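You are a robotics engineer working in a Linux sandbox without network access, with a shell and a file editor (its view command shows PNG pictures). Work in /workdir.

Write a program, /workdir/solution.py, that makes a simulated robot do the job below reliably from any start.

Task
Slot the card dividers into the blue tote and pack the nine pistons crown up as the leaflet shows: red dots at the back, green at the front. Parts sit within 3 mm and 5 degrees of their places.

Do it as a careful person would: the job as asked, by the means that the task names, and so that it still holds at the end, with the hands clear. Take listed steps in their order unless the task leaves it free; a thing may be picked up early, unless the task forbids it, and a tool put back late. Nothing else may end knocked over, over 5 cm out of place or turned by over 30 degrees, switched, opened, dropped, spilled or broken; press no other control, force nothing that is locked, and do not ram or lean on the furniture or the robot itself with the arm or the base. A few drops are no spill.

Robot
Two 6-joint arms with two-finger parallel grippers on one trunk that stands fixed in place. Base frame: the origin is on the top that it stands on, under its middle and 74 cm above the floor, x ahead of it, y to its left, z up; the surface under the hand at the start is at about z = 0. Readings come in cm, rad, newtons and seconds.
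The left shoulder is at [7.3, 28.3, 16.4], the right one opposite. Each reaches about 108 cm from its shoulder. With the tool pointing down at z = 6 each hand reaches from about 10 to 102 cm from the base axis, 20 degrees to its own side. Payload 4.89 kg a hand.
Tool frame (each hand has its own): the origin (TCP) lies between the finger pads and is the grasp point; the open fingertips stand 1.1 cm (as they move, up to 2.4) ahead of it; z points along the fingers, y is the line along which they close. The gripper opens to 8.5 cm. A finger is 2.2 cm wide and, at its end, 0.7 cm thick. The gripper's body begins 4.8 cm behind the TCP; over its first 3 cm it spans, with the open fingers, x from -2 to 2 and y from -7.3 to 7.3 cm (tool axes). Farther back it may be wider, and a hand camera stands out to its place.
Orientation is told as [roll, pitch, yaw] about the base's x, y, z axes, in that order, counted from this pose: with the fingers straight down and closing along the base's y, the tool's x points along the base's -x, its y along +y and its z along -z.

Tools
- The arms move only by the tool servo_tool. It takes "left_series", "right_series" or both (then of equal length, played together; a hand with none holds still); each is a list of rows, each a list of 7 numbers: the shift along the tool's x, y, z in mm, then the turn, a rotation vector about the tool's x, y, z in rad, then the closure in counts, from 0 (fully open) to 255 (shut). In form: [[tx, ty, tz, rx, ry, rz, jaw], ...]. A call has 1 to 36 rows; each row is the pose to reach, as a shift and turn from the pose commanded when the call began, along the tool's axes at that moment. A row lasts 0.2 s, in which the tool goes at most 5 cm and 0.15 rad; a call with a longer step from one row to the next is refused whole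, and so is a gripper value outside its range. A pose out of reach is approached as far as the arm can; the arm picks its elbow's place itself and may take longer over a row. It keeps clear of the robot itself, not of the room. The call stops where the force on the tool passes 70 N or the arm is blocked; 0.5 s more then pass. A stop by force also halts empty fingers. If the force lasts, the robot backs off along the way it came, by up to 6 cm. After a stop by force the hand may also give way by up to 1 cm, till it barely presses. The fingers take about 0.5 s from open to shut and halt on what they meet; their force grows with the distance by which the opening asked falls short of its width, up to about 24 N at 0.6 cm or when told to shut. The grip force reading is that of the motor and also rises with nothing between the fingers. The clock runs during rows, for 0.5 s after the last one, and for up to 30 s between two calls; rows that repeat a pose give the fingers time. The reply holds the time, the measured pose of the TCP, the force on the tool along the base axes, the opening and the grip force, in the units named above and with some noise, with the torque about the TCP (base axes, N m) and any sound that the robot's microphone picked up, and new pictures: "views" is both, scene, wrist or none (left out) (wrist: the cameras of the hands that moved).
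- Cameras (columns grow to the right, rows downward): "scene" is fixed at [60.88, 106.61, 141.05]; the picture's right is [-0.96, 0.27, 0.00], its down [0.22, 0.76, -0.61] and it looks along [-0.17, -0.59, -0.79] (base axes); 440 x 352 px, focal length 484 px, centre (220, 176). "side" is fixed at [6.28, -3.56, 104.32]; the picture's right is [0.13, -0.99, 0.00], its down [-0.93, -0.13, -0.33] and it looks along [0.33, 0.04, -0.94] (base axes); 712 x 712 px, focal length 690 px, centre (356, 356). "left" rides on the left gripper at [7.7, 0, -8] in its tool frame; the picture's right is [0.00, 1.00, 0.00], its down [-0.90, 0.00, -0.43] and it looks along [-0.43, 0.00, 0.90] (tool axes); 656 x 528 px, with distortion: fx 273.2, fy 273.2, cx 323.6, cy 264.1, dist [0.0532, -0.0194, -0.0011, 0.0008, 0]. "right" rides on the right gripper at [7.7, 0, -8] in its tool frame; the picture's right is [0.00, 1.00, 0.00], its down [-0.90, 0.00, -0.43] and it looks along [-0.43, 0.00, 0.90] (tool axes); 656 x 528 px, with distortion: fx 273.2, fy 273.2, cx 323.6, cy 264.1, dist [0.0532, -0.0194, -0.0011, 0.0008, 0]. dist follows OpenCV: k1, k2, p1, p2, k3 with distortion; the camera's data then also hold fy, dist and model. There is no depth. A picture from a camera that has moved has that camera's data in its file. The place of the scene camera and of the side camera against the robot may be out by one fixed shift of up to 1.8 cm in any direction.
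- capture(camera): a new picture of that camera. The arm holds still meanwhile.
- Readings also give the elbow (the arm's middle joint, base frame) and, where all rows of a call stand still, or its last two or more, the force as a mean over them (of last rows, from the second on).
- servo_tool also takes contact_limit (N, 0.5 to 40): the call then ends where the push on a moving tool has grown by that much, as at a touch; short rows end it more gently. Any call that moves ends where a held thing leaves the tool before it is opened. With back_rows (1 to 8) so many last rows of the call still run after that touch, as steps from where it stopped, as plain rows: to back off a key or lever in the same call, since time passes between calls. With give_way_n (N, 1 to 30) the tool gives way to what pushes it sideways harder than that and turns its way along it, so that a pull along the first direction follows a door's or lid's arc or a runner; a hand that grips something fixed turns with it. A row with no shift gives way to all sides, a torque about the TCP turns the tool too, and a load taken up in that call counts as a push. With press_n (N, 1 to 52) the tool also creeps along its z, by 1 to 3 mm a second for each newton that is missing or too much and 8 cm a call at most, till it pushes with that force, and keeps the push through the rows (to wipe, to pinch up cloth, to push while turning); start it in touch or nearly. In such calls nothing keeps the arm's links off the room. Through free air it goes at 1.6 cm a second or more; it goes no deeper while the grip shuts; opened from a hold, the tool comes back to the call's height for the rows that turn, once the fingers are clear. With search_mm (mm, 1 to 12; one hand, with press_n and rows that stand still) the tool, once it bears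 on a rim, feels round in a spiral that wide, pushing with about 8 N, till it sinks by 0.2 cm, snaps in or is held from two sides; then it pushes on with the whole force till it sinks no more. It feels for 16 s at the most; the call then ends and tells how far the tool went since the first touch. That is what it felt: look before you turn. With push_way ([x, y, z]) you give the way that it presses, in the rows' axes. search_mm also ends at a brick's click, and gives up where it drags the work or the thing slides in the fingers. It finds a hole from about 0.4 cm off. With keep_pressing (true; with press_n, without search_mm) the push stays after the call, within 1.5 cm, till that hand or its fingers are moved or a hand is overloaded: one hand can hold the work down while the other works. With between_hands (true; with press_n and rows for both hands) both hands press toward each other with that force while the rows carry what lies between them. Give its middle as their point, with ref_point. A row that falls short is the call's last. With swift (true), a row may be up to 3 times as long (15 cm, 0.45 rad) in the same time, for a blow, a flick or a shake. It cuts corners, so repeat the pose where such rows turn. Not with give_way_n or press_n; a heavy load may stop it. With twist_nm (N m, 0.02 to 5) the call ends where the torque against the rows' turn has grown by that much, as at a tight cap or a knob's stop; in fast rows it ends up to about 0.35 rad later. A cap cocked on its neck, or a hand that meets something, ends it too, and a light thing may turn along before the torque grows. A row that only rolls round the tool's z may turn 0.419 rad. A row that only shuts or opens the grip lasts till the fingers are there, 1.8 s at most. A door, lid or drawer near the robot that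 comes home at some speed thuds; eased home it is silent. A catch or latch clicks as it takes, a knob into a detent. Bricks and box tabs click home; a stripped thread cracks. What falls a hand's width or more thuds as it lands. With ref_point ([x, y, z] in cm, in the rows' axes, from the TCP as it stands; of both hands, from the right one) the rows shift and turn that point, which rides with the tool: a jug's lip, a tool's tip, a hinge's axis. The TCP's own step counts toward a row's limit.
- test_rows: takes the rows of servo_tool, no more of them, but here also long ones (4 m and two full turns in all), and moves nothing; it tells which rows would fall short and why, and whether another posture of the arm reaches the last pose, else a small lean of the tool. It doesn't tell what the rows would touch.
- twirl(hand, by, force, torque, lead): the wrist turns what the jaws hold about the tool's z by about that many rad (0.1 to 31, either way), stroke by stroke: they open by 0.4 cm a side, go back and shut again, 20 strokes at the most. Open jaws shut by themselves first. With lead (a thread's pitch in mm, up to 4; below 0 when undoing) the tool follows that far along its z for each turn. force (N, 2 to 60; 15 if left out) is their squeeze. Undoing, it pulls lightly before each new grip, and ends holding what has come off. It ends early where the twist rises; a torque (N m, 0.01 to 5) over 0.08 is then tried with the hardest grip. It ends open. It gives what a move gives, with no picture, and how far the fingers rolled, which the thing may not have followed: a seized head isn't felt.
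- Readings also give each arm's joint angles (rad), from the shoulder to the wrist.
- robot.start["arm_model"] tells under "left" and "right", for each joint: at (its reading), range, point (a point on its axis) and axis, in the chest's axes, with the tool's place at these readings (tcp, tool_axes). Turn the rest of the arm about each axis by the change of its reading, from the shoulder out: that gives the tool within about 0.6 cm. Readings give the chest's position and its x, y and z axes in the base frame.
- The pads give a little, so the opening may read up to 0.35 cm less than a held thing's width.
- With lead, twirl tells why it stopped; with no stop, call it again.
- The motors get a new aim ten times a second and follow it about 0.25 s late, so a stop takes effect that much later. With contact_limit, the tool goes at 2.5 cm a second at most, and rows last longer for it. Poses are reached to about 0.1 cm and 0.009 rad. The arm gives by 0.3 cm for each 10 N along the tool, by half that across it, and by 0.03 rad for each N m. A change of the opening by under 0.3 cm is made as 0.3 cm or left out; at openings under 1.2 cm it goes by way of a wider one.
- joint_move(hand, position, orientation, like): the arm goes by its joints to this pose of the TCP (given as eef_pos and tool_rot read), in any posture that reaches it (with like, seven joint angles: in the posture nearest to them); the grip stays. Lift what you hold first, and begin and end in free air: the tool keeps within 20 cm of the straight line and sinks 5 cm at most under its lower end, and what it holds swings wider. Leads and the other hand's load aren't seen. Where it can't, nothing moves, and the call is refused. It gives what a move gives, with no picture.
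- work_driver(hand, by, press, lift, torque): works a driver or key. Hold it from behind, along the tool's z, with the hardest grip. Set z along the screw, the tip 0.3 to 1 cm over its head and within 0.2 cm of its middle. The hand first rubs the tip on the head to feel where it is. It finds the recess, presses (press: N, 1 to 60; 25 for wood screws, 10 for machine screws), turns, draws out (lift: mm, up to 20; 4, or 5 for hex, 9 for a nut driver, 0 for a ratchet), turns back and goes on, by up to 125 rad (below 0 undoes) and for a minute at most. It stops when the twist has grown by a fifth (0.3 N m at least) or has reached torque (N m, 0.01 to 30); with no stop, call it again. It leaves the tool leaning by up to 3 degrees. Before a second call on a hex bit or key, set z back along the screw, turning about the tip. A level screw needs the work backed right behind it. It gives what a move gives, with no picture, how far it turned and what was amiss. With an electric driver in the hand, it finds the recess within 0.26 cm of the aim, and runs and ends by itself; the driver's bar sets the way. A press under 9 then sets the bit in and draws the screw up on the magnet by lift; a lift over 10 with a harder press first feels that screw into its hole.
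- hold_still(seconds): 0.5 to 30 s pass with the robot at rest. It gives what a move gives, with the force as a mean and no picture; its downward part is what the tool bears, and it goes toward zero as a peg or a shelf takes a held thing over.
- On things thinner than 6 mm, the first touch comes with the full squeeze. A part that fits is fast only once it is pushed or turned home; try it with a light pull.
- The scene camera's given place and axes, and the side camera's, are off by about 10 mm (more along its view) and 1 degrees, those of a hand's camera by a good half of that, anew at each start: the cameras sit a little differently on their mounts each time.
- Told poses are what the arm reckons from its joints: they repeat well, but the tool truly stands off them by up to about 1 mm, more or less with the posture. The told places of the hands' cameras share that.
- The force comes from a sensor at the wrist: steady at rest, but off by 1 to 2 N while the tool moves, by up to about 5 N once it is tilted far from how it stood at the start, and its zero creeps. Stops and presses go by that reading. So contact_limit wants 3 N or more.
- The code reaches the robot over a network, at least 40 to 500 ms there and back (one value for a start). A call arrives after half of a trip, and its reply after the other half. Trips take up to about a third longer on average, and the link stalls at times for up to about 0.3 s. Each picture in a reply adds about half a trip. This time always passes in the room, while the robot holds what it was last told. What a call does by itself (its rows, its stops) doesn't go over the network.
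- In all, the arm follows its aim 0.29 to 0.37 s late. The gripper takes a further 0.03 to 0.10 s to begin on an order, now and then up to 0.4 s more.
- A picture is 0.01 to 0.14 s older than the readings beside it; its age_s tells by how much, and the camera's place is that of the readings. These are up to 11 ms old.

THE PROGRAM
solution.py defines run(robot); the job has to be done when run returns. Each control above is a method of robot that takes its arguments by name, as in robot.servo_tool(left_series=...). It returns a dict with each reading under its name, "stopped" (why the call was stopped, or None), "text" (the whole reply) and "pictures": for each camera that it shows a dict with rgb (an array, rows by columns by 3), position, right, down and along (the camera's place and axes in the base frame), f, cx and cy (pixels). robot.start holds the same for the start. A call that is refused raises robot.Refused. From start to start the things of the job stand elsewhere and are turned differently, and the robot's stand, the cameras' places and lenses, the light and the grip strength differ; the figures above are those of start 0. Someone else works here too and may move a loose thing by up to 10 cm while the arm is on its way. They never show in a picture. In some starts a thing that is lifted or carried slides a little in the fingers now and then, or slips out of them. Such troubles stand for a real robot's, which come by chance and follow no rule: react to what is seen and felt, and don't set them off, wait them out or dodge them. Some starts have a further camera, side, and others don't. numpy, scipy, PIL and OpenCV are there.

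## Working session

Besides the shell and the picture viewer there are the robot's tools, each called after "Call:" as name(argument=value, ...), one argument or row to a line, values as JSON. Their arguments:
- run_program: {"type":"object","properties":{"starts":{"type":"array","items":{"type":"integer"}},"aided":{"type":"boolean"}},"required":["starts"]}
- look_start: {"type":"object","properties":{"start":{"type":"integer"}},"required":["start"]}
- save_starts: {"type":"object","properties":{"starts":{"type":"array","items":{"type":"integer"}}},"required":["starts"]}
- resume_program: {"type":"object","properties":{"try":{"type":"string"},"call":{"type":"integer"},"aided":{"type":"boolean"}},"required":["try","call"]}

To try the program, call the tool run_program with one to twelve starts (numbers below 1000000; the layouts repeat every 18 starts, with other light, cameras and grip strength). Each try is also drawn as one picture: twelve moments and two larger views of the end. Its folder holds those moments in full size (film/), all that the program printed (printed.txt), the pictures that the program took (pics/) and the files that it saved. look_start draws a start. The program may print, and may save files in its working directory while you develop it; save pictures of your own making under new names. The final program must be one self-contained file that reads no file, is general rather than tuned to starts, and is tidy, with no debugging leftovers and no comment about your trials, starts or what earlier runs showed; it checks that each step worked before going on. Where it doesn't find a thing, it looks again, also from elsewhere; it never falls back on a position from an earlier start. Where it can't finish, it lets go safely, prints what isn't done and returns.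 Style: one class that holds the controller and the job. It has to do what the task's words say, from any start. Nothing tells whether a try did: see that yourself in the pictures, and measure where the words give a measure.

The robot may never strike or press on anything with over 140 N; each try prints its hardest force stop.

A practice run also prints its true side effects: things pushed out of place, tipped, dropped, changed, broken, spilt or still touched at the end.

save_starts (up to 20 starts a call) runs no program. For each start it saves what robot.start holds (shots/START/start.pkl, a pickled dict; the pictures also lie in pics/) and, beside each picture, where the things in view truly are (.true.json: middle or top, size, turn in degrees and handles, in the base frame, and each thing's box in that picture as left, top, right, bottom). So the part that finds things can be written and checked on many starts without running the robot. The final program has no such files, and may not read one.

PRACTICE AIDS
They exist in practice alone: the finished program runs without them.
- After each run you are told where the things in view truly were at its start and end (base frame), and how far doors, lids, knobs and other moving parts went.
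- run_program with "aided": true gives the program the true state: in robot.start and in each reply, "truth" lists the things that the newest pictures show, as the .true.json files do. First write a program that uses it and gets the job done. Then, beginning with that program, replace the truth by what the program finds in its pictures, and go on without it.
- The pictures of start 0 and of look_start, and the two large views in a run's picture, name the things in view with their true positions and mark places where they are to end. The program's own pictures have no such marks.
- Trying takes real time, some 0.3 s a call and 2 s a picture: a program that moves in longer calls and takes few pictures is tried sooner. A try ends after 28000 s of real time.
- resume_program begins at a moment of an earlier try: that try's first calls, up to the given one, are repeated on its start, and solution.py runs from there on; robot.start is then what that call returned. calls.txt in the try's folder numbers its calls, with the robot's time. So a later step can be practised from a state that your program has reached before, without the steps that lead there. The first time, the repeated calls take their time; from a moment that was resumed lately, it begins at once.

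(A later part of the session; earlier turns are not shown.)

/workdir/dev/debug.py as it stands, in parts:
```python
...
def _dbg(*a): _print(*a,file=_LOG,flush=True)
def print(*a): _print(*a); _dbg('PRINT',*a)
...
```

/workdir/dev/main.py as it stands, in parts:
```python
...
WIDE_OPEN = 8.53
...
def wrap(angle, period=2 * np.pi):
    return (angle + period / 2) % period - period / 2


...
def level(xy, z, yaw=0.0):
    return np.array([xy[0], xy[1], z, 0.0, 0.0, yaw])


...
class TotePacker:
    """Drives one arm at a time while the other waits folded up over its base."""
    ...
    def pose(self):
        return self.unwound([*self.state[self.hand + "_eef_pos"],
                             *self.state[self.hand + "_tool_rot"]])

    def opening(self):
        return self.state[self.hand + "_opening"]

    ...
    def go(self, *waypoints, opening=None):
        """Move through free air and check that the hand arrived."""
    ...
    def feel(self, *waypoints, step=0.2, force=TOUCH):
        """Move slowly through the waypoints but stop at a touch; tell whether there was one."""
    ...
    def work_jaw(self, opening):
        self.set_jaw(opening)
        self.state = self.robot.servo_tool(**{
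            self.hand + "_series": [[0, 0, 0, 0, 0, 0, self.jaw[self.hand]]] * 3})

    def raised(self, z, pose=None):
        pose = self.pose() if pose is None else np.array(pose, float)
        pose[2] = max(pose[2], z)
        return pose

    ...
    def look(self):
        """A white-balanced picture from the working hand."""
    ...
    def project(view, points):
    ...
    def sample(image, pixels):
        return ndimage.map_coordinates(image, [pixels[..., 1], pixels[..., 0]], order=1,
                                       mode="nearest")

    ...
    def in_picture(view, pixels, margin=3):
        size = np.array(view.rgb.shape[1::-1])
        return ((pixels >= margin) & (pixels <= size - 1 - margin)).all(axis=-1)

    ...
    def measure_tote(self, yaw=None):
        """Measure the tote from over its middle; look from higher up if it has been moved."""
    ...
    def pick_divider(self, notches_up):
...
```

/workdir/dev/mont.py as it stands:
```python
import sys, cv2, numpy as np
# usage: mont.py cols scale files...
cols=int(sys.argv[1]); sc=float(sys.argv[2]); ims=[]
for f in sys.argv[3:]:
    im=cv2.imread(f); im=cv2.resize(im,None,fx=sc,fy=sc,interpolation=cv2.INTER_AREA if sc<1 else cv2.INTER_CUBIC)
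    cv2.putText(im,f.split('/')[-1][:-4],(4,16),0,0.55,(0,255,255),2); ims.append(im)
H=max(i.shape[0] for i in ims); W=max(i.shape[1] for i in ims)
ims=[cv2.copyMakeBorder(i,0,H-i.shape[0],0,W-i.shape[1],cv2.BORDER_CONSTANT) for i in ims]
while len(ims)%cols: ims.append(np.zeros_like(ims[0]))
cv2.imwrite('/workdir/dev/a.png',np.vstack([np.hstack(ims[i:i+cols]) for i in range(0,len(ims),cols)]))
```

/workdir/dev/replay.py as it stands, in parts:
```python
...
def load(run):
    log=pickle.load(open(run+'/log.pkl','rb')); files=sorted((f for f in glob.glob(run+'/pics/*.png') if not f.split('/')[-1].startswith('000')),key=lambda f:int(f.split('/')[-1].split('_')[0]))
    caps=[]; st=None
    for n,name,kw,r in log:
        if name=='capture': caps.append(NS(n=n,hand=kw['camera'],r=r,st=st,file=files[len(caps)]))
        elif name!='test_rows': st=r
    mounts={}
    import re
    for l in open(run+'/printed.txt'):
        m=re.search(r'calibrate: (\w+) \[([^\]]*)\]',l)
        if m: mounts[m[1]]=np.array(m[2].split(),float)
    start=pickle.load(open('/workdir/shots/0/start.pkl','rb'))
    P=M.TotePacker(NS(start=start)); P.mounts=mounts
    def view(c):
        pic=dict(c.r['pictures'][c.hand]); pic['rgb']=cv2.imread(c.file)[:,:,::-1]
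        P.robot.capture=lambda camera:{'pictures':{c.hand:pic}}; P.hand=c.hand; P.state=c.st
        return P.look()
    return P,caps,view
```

View /workdir/dev/a.png

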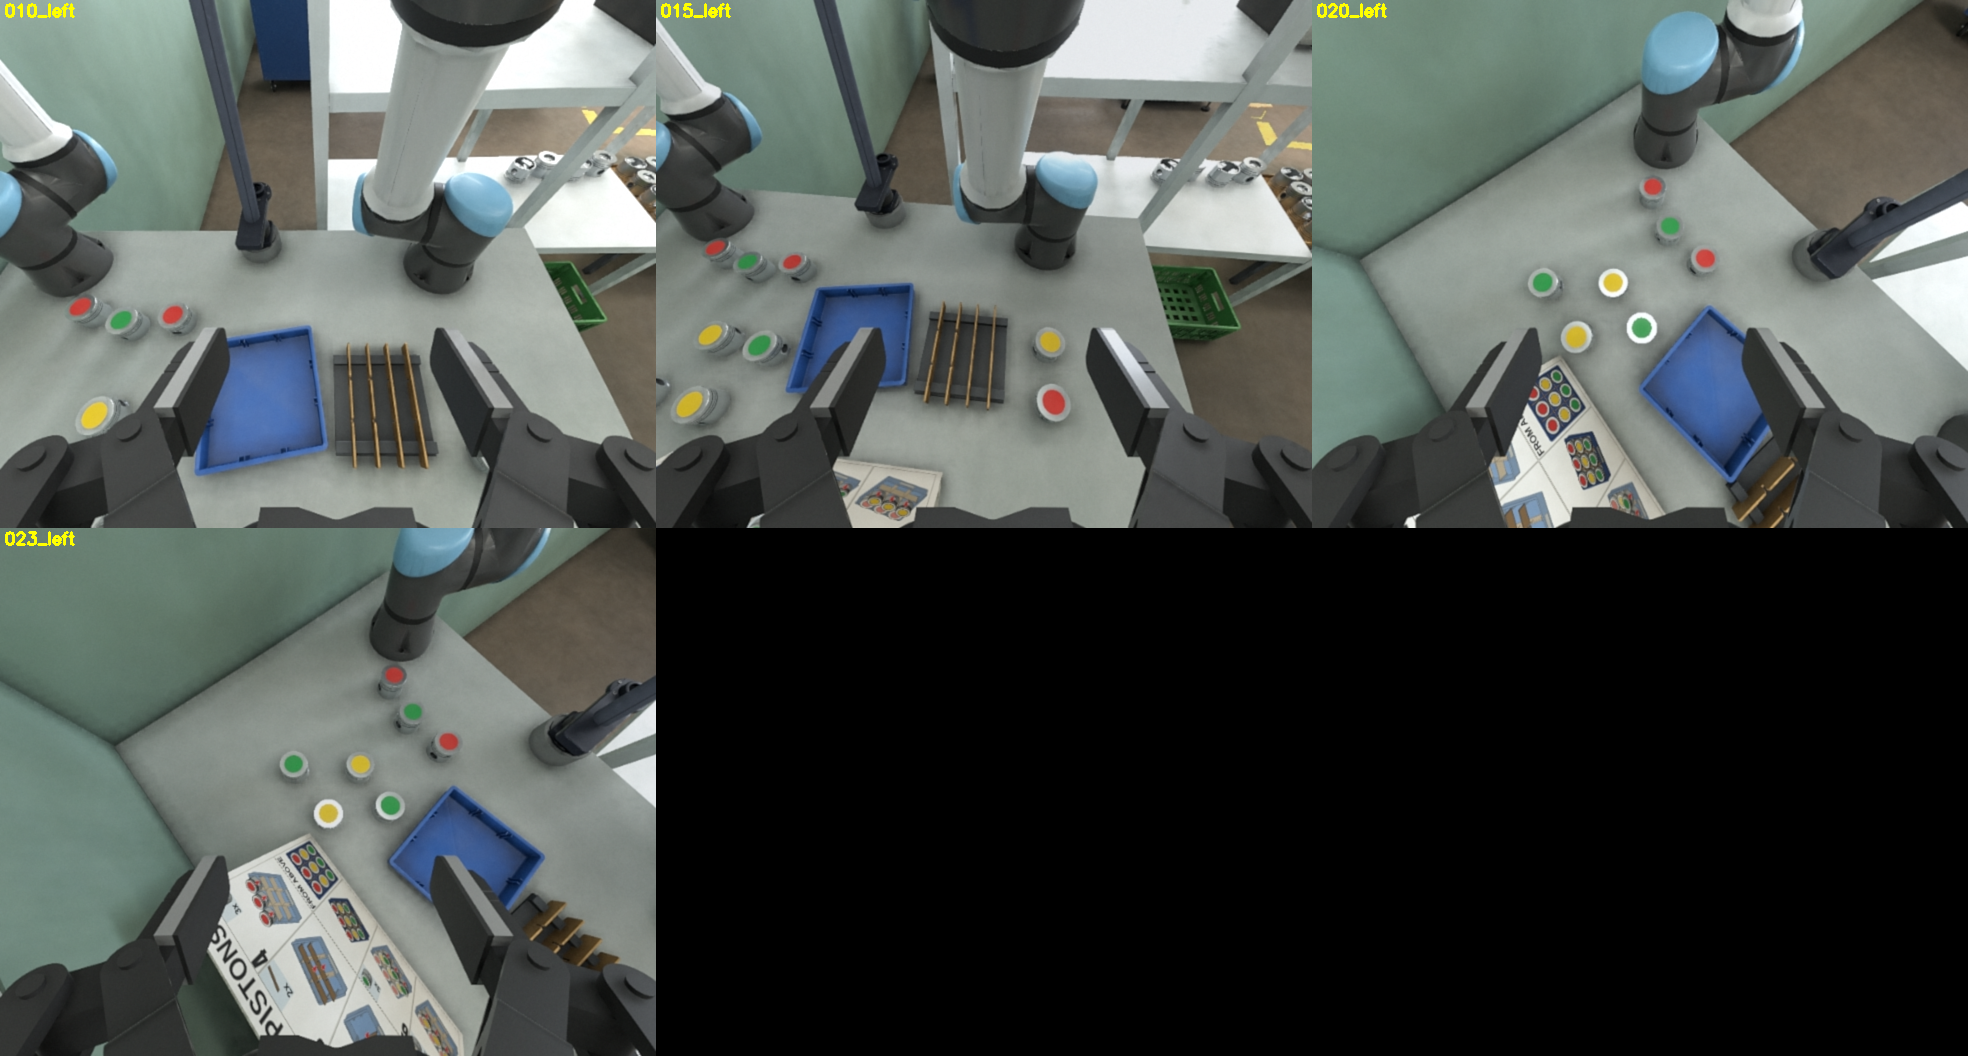

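```bash
cd /workdir/dev && cat > t9.py <<'EOF'
from replay import *
import json
def cam(f):
    j=json.load(open(f'/workdir/runs/009_start1/pics/{f}_left.json')); j=j.get('camera',j)
    return j
def ray(f,u,v):
    j=cam(f); K=np.array([[j['f'],0,j['cx']],[0,j['fy'],j['cy']],[0,0,1]])
    x=cv2.undistortPoints(np.array([[[u,v]]],float),K,np.array(j['dist']))[0,0]
    d=x[0]*np.array(j['right'])+x[1]*np.array(j['down'])+np.array(j['along']); return np.array(j['position']),d/np.linalg.norm(d)
def tri(*o):
    A=0;b=0;R=[ray(*x) for x in o]
    for p,d in R: Mx=np.eye(3)-np.outer(d,d);A=A+Mx;b=b+Mx@p
    X=np.linalg.solve(A,b); return X,[round(np.linalg.norm(np.cross(X-p,d)),2) for p,d in R]
def onz(f,u,v,z=0): p,d=ray(f,u,v); return p+d*(z-p[2])/d[2]
print(tri(('010',330,93),('015',299,76)),tri(('010',631,80),('015',596,78)))
print('table near-left',onz('010',521,228),onz('015',481,218),'left edge',onz('010',640,452),onz('015',545,430))
print('far right corner',onz('020',50,258),onz('023',118,217),'near right',onz('020',330,85),onz('023',370,62))
EOF
python t9.py; python - <<'EOF'
import cv2,numpy as np
a=cv2.imread('/workdir/runs/009_start1/pics/010_left.png')[:260,280:];b=cv2.imread('/workdir/runs/009_start1/pics/015_left.png')[:260,260:636]
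cv2.imwrite('/workdir/dev/a.png',cv2.resize(np.hstack([a,b]),None,fx=2.4,fy=2.4,interpolation=cv2.INTER_CUBIC))
EOF
```

```text
(array([-22.907,  17.348,  23.683]), [np.float64(0.26), np.float64(0.26)]) (array([-28.747,  85.92 ,  22.774]), [np.float64(0.02), np.float64(0.02)])
table near-left [-4.55  66.078  0.   ] [-4.498 66.756  0.   ] left edge [42.538 67.454  0.   ] [43.354 67.748  0.   ]
far right corner [ 73.843 -57.994   0.   ] [ 73.767 -57.676   0.   ] near right [  0.468 -57.148   0.   ] [  3.228 -56.149   0.   ]
```

View /workdir/dev/a.png

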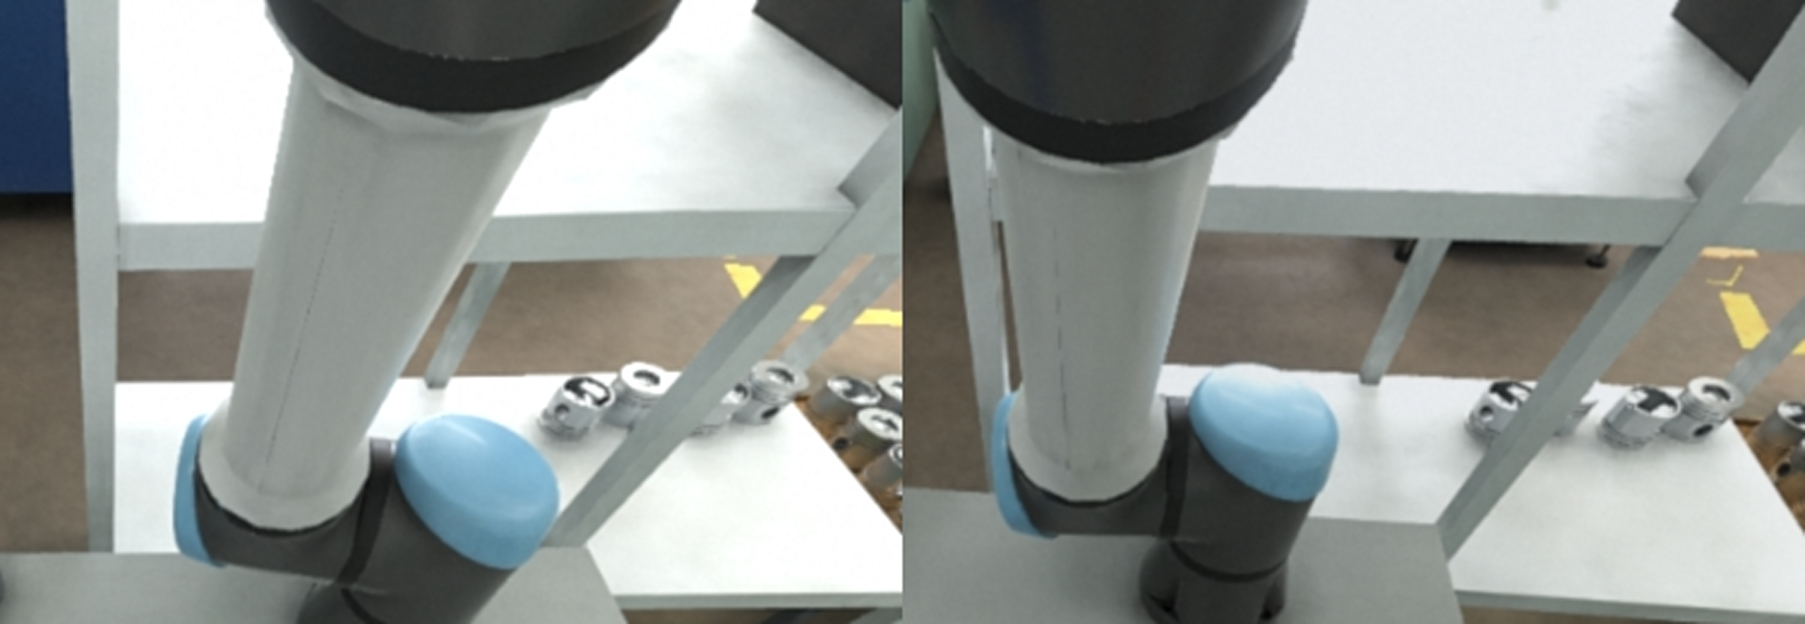

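```bash
cd /workdir && python - <<'EOF'
import pickle,glob
for r in sorted(glob.glob('runs/00[78]*')):
    log=pickle.load(open(r+'/log.pkl','rb'))
    hp=[(n,[l for l in x['text'].split('\n') if 'hardest' in l]) for n,name,kw,x in log if 'hardest' in x.get('text','')]
    print(r,hp[:1], 'min right elbow y',min(x['right_elbow'][1] for n,name,kw,x in log if 'right_elbow' in x),'min left x',min(x['left_elbow'][0] for n,name,kw,x in log if 'left_elbow' in x))
EOF
cat > dev/e5.py <<'EOF'
def _card(self, near):
    self.look()
    return min((t for t in self.robot.truth if 'card' in t['name']), key=lambda t: np.linalg.norm(np.array(t['centre'][:2])-near[:2]))
def _slot(self, lengthwise, offset):
    self.pick_divider(notches_up=lengthwise)
    self.measure_tote(self.tote[5])
    spot=level((52,30),9,np.pi/2*0)
    spot=level((50,26),9,0.9)
    self.go(self.raised(12.5,spot))
    self.go(np.array([50,26,4.6,0.5,0,0.9]))
    self.work_jaw(4.0)
    self.go(level((50,26),14,0.9),opening=WIDE_OPEN)
    t=_card(self,np.array([50,26])); _dbg(t)
    yaw=0.9+wrap(np.radians(t['yaw']+90)-0.9,np.pi); 
    for width in (3.45,3.35,3.25,0):
        self.go(level(t['centre'],4.0,yaw),opening=4.6)
        self.feel(level(t['centre'],1.8,yaw),step=0.1)
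        z=self.pose()[2]
        self.go(level(t['centre'],z+0.2,yaw))
        self.work_jaw(width)
        _dbg('PINCH',width,self.jaw,z,self.pose(),self.opening(),self.state['left_grasp_force'],self.state['left_force'])
        self.look()
        try: self.go(self.raised(6))
        except RuntimeError as e: _dbg(e)
        t2=_card(self,np.array([50,26])); _dbg(t2,self.opening(),self.state['left_grasp_force'], self.state['text'].split('chest axes')[1][50:])
        self.feel(level(t['centre'],z+0.25,yaw),step=0.2)
        self.work_jaw(4.6); self.go(level((50,26),14,0.9),opening=WIDE_OPEN)
        t=_card(self,np.array([50,26])); _dbg(t)
        yaw=0.9+wrap(np.radians(t['yaw']+90)-0.9,np.pi); 
    raise ValueError
TotePacker.slot_divider=_slot
EOF
cat dev/main.py dev/debug.py dev/e5.py > solution.py
```

```text
runs/007_start0 [] min right elbow y -52.91 min left x -17.61
runs/007_start1 [] min right elbow y -45.5 min left x -9.81
runs/008_start1 [(191, ['hardest press of base, trunk or arm so far: 55 N'])] min right elbow y -51.7 min left x -18.11
runs/008_start2 [] min right elbow y -44.21 min left x -9.7
runs/008_start3 [] min right elbow y -47.4 min left x -10.61
runs/008_start4 [] min right elbow y -58.52 min left x -10.71
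runs/008_start5 [] min right elbow y -43.81 min left x -3.19
runs/008_start6 [] min right elbow y -43.52 min left x -9.39
runs/008_start7 [] min right elbow y -43.39 min left x -8.99
runs/008_start8 [] min right elbow y -43.6 min left x -21.78
```

```bash
cd /workdir && sed -i 's/50,26/53,28/g' dev/e5.py && cat dev/main.py dev/debug.py dev/e5.py > solution.py
```

```text
(no output)
```

Call:
run_program(
  starts=[0],
  aided=true,
)

```text
start 0: the program ran to its end; ended at 175 s after 92 calls; force stops 0; side effects: none; picture: runs/010_start0/film.png
truly, at the start (base frame, cm): blue piston tote middle [28.2, -0.1, 1.9], turned -86.0 degrees; card divider middle [34.7, 25.9, 2.3], turned -90.0 degrees; card divider middle [34.7, 22.3, 2.3], turned -90.0 degrees; card divider middle [34.7, 18.7, 2.3], turned -90.0 degrees; card divider middle [34.7, 15.1, 2.3], turned -90.0 degrees; red-dot piston middle [19.1, -16.8, 2.4], turned -51.0 degrees; red-dot piston middle [43.2, 37.4, 2.4], turned -43.0 degrees; red-dot piston middle [25.4, -39.9, 2.4], turned -14.0 degrees; yellow-dot piston middle [36.7, -26.5, 2.4], turned 51.0 degrees; yellow-dot piston middle [44.9, -8.9, 2.4], turned 81.0 degrees; yellow-dot piston middle [30.6, 35.5, 2.4], turned -102.0 degrees; green-dot piston middle [35.6, -17.0, 2.4], turned -146.0 degrees; green-dot piston middle [49.1, -35.6, 2.4], turned -95.0 degrees; green-dot piston middle [20.3, -27.8, 2.4], turned 93.0 degrees; tote leaflet middle [62.8, -3.9, 13.3], turned -92.0 degrees; divider rest middle [34.7, 20.5, 1.0], turned -90.0 degrees
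truly, at the end (base frame, cm): blue piston tote middle [28.2, -0.1, 1.9], turned -86.0 degrees; card divider middle [34.7, 26.0, 2.3], turned -90.0 degrees; card divider middle [34.7, 22.4, 2.3], turned -90.0 degrees; card divider middle [34.7, 18.8, 2.3], turned -90.0 degrees; card divider middle [54.2, 28.5, 0.2], turned -38.0 degrees; red-dot piston middle [19.1, -16.8, 2.4], turned -51.0 degrees; red-dot piston middle [43.2, 37.4, 2.4], turned -43.0 degrees; red-dot piston middle [25.4, -39.9, 2.4], turned -14.0 degrees; yellow-dot piston middle [36.7, -26.5, 2.4], turned 51.0 degrees; yellow-dot piston middle [44.9, -8.9, 2.4], turned 81.0 degrees; yellow-dot piston middle [30.6, 35.5, 2.4], turned -102.0 degrees; green-dot piston middle [35.6, -17.0, 2.4], turned -146.0 degrees; green-dot piston middle [49.1, -35.6, 2.4], turned -95.0 degrees; green-dot piston middle [20.3, -27.8, 2.4], turned 93.0 degrees; divider rest middle [34.7, 20.6, 1.0], turned -90.0 degrees; tote leaflet middle [62.8, -3.9, 13.3], turned -92.0 degrees
set)
    ~~~~~~~~~~~~~~~~~^^^^^^^^^^^^^^^^^^^^
  File "solution.py", line 827, in _slot
    raise ValueError
ValueError

real time 74 cpu 3 calls 92
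```

```bash
cd /workdir && tail -32 runs/010_start0/debug.txt | grep -v "^  File\|^    [a-z~]" | cut -c1-260; python dev/mont.py 3 0.8 $(ls runs/010_start0/pics/*left.png | tail -6)
```

```text
   [50] feel: True short [ 0.    -0.03   0.37  -0.002 -0.002  0.003] [-0.4, -0.2, 1.0] [0.06, -0.08, 0.0]
PINCH 3.45 {'left': 151, 'right': 0} 2.17 [53.9   28.47   2.38  -0.004 -0.003  0.911] 3.48 0.0 [-0.7, -0.3, -0.1]
{'name': 'card divider', 'centre': [53.9, 28.5, 0.2], 'size': [0.3, 18.8, 3.4], 'yaw': -38.0, 'tilt': 90, 'foot_top_z': [0.0, 0.3]} 3.48 0.0 0]]
   [56] feel: False short [ 0.03   0.     0.01   0.005  0.    -0.006] [-0.4, -0.1, 0.5] [0.03, -0.06, 0.0]
{'name': 'card divider', 'centre': [53.9, 28.5, 0.2], 'size': [0.3, 18.8, 3.4], 'yaw': -38.0, 'tilt': 90, 'foot_top_z': [0.0, 0.3]}
   [61] feel: True short [-0.03   0.05   0.34   0.    -0.002  0.001] [-0.4, -0.2, 1.2] [0.03, -0.04, 0.0]
PINCH 3.35 {'left': 154, 'right': 0} 2.14 [53.95  28.4    2.33   0.002 -0.002  0.909] 3.39 0.1 [-0.7, -0.4, 0.1]
{'name': 'card divider', 'centre': [54.0, 28.5, 0.2], 'size': [0.3, 18.8, 3.4], 'yaw': -38.0, 'tilt': 90, 'foot_top_z': [0.0, 0.3]} 3.39 0.1 0]]
   [67] feel: False short [ 0.05   0.02   0.08   0.    -0.002  0.001] [-0.1, -0.3, 2.1] [0.01, -0.09, 0.0]
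{'name': 'card divider', 'centre': [54.1, 28.4, 0.2], 'size': [0.3, 18.8, 3.4], 'yaw': -38.0, 'tilt': 90, 'foot_top_z': [0.0, 0.3]}
   [72] feel: True short [ 0.03  -0.01   0.35  -0.002 -0.002  0.001] [-0.8, -0.2, 0.9] [0.07, -0.07, 0.0]
PINCH 3.25 {'left': 157, 'right': 0} 2.15 [54.13  28.37   2.3   -0.002 -0.002  0.909] 3.39 23.0 [-0.4, -0.3, -0.1]
{'name': 'card divider', 'centre': [54.1, 28.3, 3.9], 'size': [0.3, 18.8, 3.4], 'yaw': -38.0, 'tilt': 90, 'foot_top_z': [3.7, 4.0]} 3.39 23.4 0]]
   [78] feel: False short [-0.04   0.06  -0.01  -0.002 -0.002  0.001] [-0.4, -0.7, -0.1] [0.1, -0.05, 0.01]
{'name': 'card divider', 'centre': [54.1, 28.4, 0.2], 'size': [0.3, 18.8, 3.4], 'yaw': -38.0, 'tilt': 90, 'foot_top_z': [0.0, 0.3]}
   [83] feel: True short [0.11  0.03  0.36  0.    0.    0.002] [-0.5, -0.4, 1.1] [0.07, -0.09, 0.0]
PINCH 0 {'left': 255, 'right': 0} 2.16 [54.04  28.36   2.35  -0.002  0.     0.91 ] 3.39 23.2 [-0.6, -0.2, 0.2]
{'name': 'card divider', 'centre': [54.1, 28.4, 3.8], 'size': [0.3, 18.8, 3.4], 'yaw': 147.0, 'tilt': 90, 'foot_top_z': [3.7, 4.0]} 3.39 23.6 0]]
   [89] feel: False short [-0.01  -0.01  -0.02  -0.002  0.     0.002] [-0.7, -0.3, 0.6] [0.07, -0.12, 0.01]
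{'name': 'card divider', 'centre': [54.2, 28.5, 0.2], 'size': [0.3, 18.8, 3.4], 'yaw': -38.0, 'tilt': 90, 'foot_top_z': [0.0, 0.3]}
Traceback (most recent call last):
ValueError

PRINT real time 74 cpu 3 calls 92
```

View /workdir/dev/a.png

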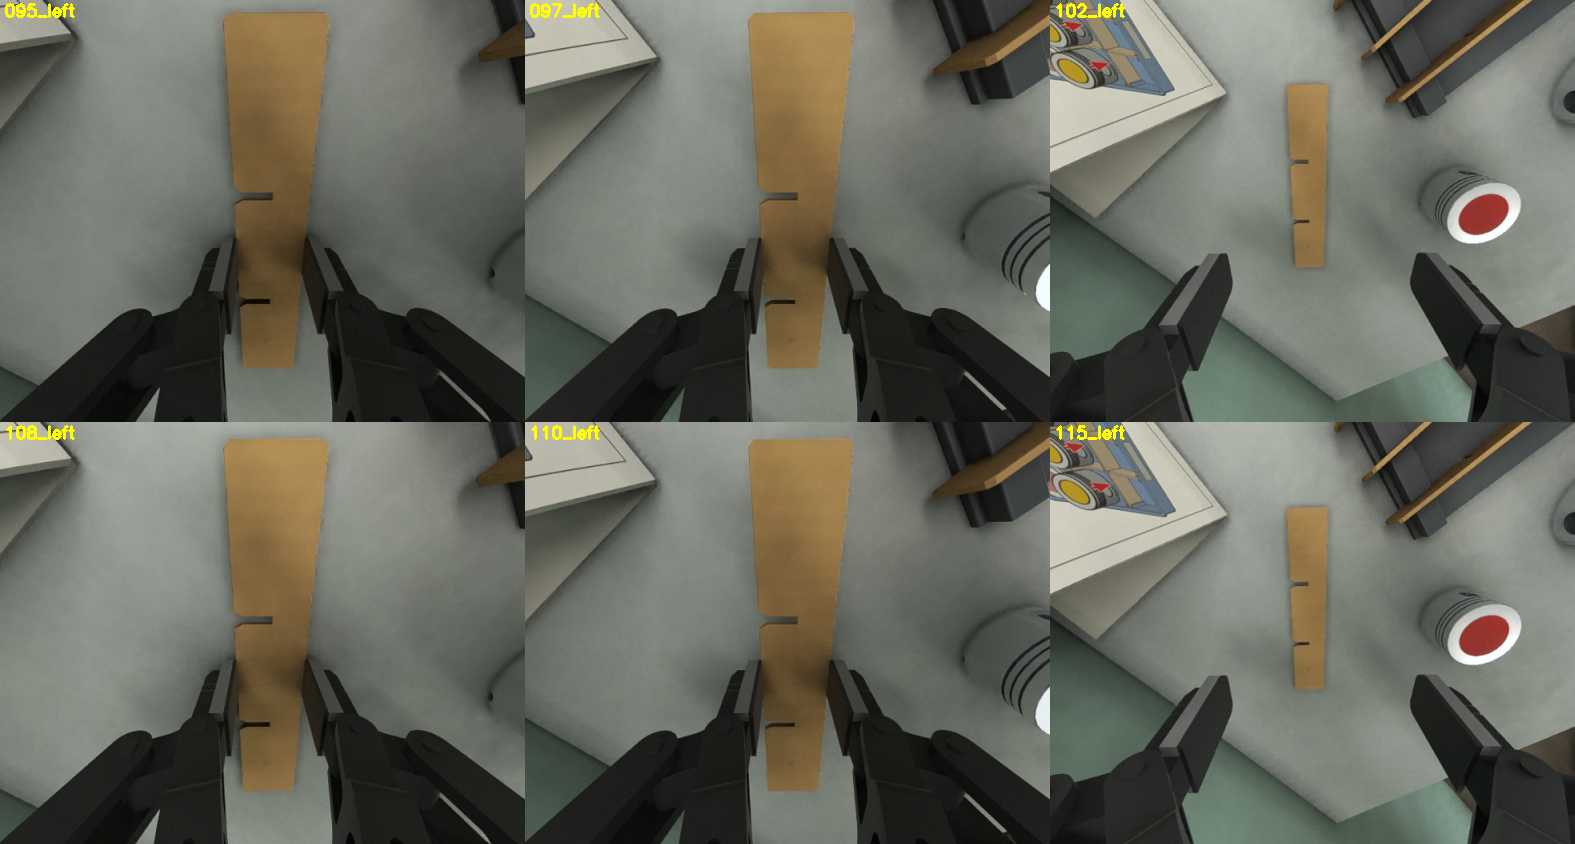

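```bash
cd /workdir/dev && sed -i "s#open(run+'/printed.txt')#open(run+('/debug.txt' if glob.glob(run+'/debug.txt') else '/printed.txt'))#" replay.py && cat > t10.py <<'EOF'
from replay import *
import re
for k in (1,2,3,4,5,6,7,8):
    run=f'/workdir/runs/008_start{k}'
    P,caps,view=load(run)
    n1=int(re.search(r'\[(\d+)\] survey',open(run+'/debug.txt').read())[1])
    for c in [c for c in caps if c.n<=n1][-3::2]:
        v=view(c); out=[]
        for axis,span,start in ((0,np.arange(-30,-9),-1),(1,np.arange(22,50),-49)):
            steps=start-np.arange(0,24,2.)
            pts=np.zeros((len(steps),len(span),3)); pts[...,axis]=steps[:,None]; pts[...,1-axis]=span
            px=P.project(v,pts.reshape(-1,3)); s=P.sample(v.hsv[...,1],px); s[~P.in_picture(v,px)]=.99
            out.append(' '.join('%02d'%(100*x) for x in np.median(s.reshape(len(steps),-1),axis=1)))
        print(k,v.hand[:2,3].round(),' | '.join(out))
EOF
python t10.py
```

```text
1 [36. -0.] 00 99 99 99 99 99 99 99 99 99 99 99 | 01 02 02 99 99 99 99 99 99 99 99 99
1 [ 36. -24.] 01 99 99 99 99 99 99 99 99 99 99 99 | 01 01 01 01 01 09 13 12 13 12 12 12
2 [36.  0.] 99 99 99 99 99 99 99 99 99 99 99 99 | 01 01 01 99 99 99 99 99 99 99 99 99
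2 [ 36. -24.] 99 99 99 99 99 99 99 99 99 99 99 99 | 00 00 00 00 00 01 00 01 01 01 10 13
3 [36.  0.] 00 99 99 99 99 99 99 99 99 99 99 99 | 01 01 01 99 99 99 99 99 99 99 99 99
3 [ 36. -24.] 01 99 99 99 99 99 99 99 99 99 99 99 | 00 01 01 01 01 01 01 01 12 13 12 12
4 [36. -0.] 00 00 99 99 99 99 99 99 99 99 99 99 | 00 00 01 01 99 99 99 99 99 99 99 99
4 [ 36. -24.] 00 99 99 99 99 99 99 99 99 99 99 99 | 00 00 00 00 00 00 01 01 01 01 10 13
5 [36. -0.] 00 99 99 99 99 99 99 99 99 99 99 99 | 01 01 02 99 99 99 99 99 99 99 99 99
5 [ 36. -24.] 01 99 99 99 99 99 99 99 99 99 99 99 | 01 01 01 01 01 01 01 01 12 12 12 12
6 [36. -0.] 00 99 99 99 99 99 99 99 99 99 99 99 | 01 01 00 00 99 99 99 99 99 99 99 99
6 [ 36. -24.] 00 99 99 99 99 99 99 99 99 99 99 99 | 01 01 00 00 00 00 01 00 00 01 09 13
7 [36. -0.] 99 99 99 99 99 99 99 99 99 99 99 99 | 01 01 01 99 99 99 99 99 99 99 99 99
7 [ 36. -24.] 99 99 99 99 99 99 99 99 99 99 99 99 | 01 01 01 01 01 01 01 01 12 12 12 12
8 [36. -0.] 01 99 99 99 99 99 99 99 99 99 99 99 | 02 01 02 15 99 99 99 99 99 99 99 99
8 [ 36. -24.] 01 99 99 99 99 99 99 99 99 99 99 99 | 01 01 01 13 12 12 12 13 13 12 12 12
```

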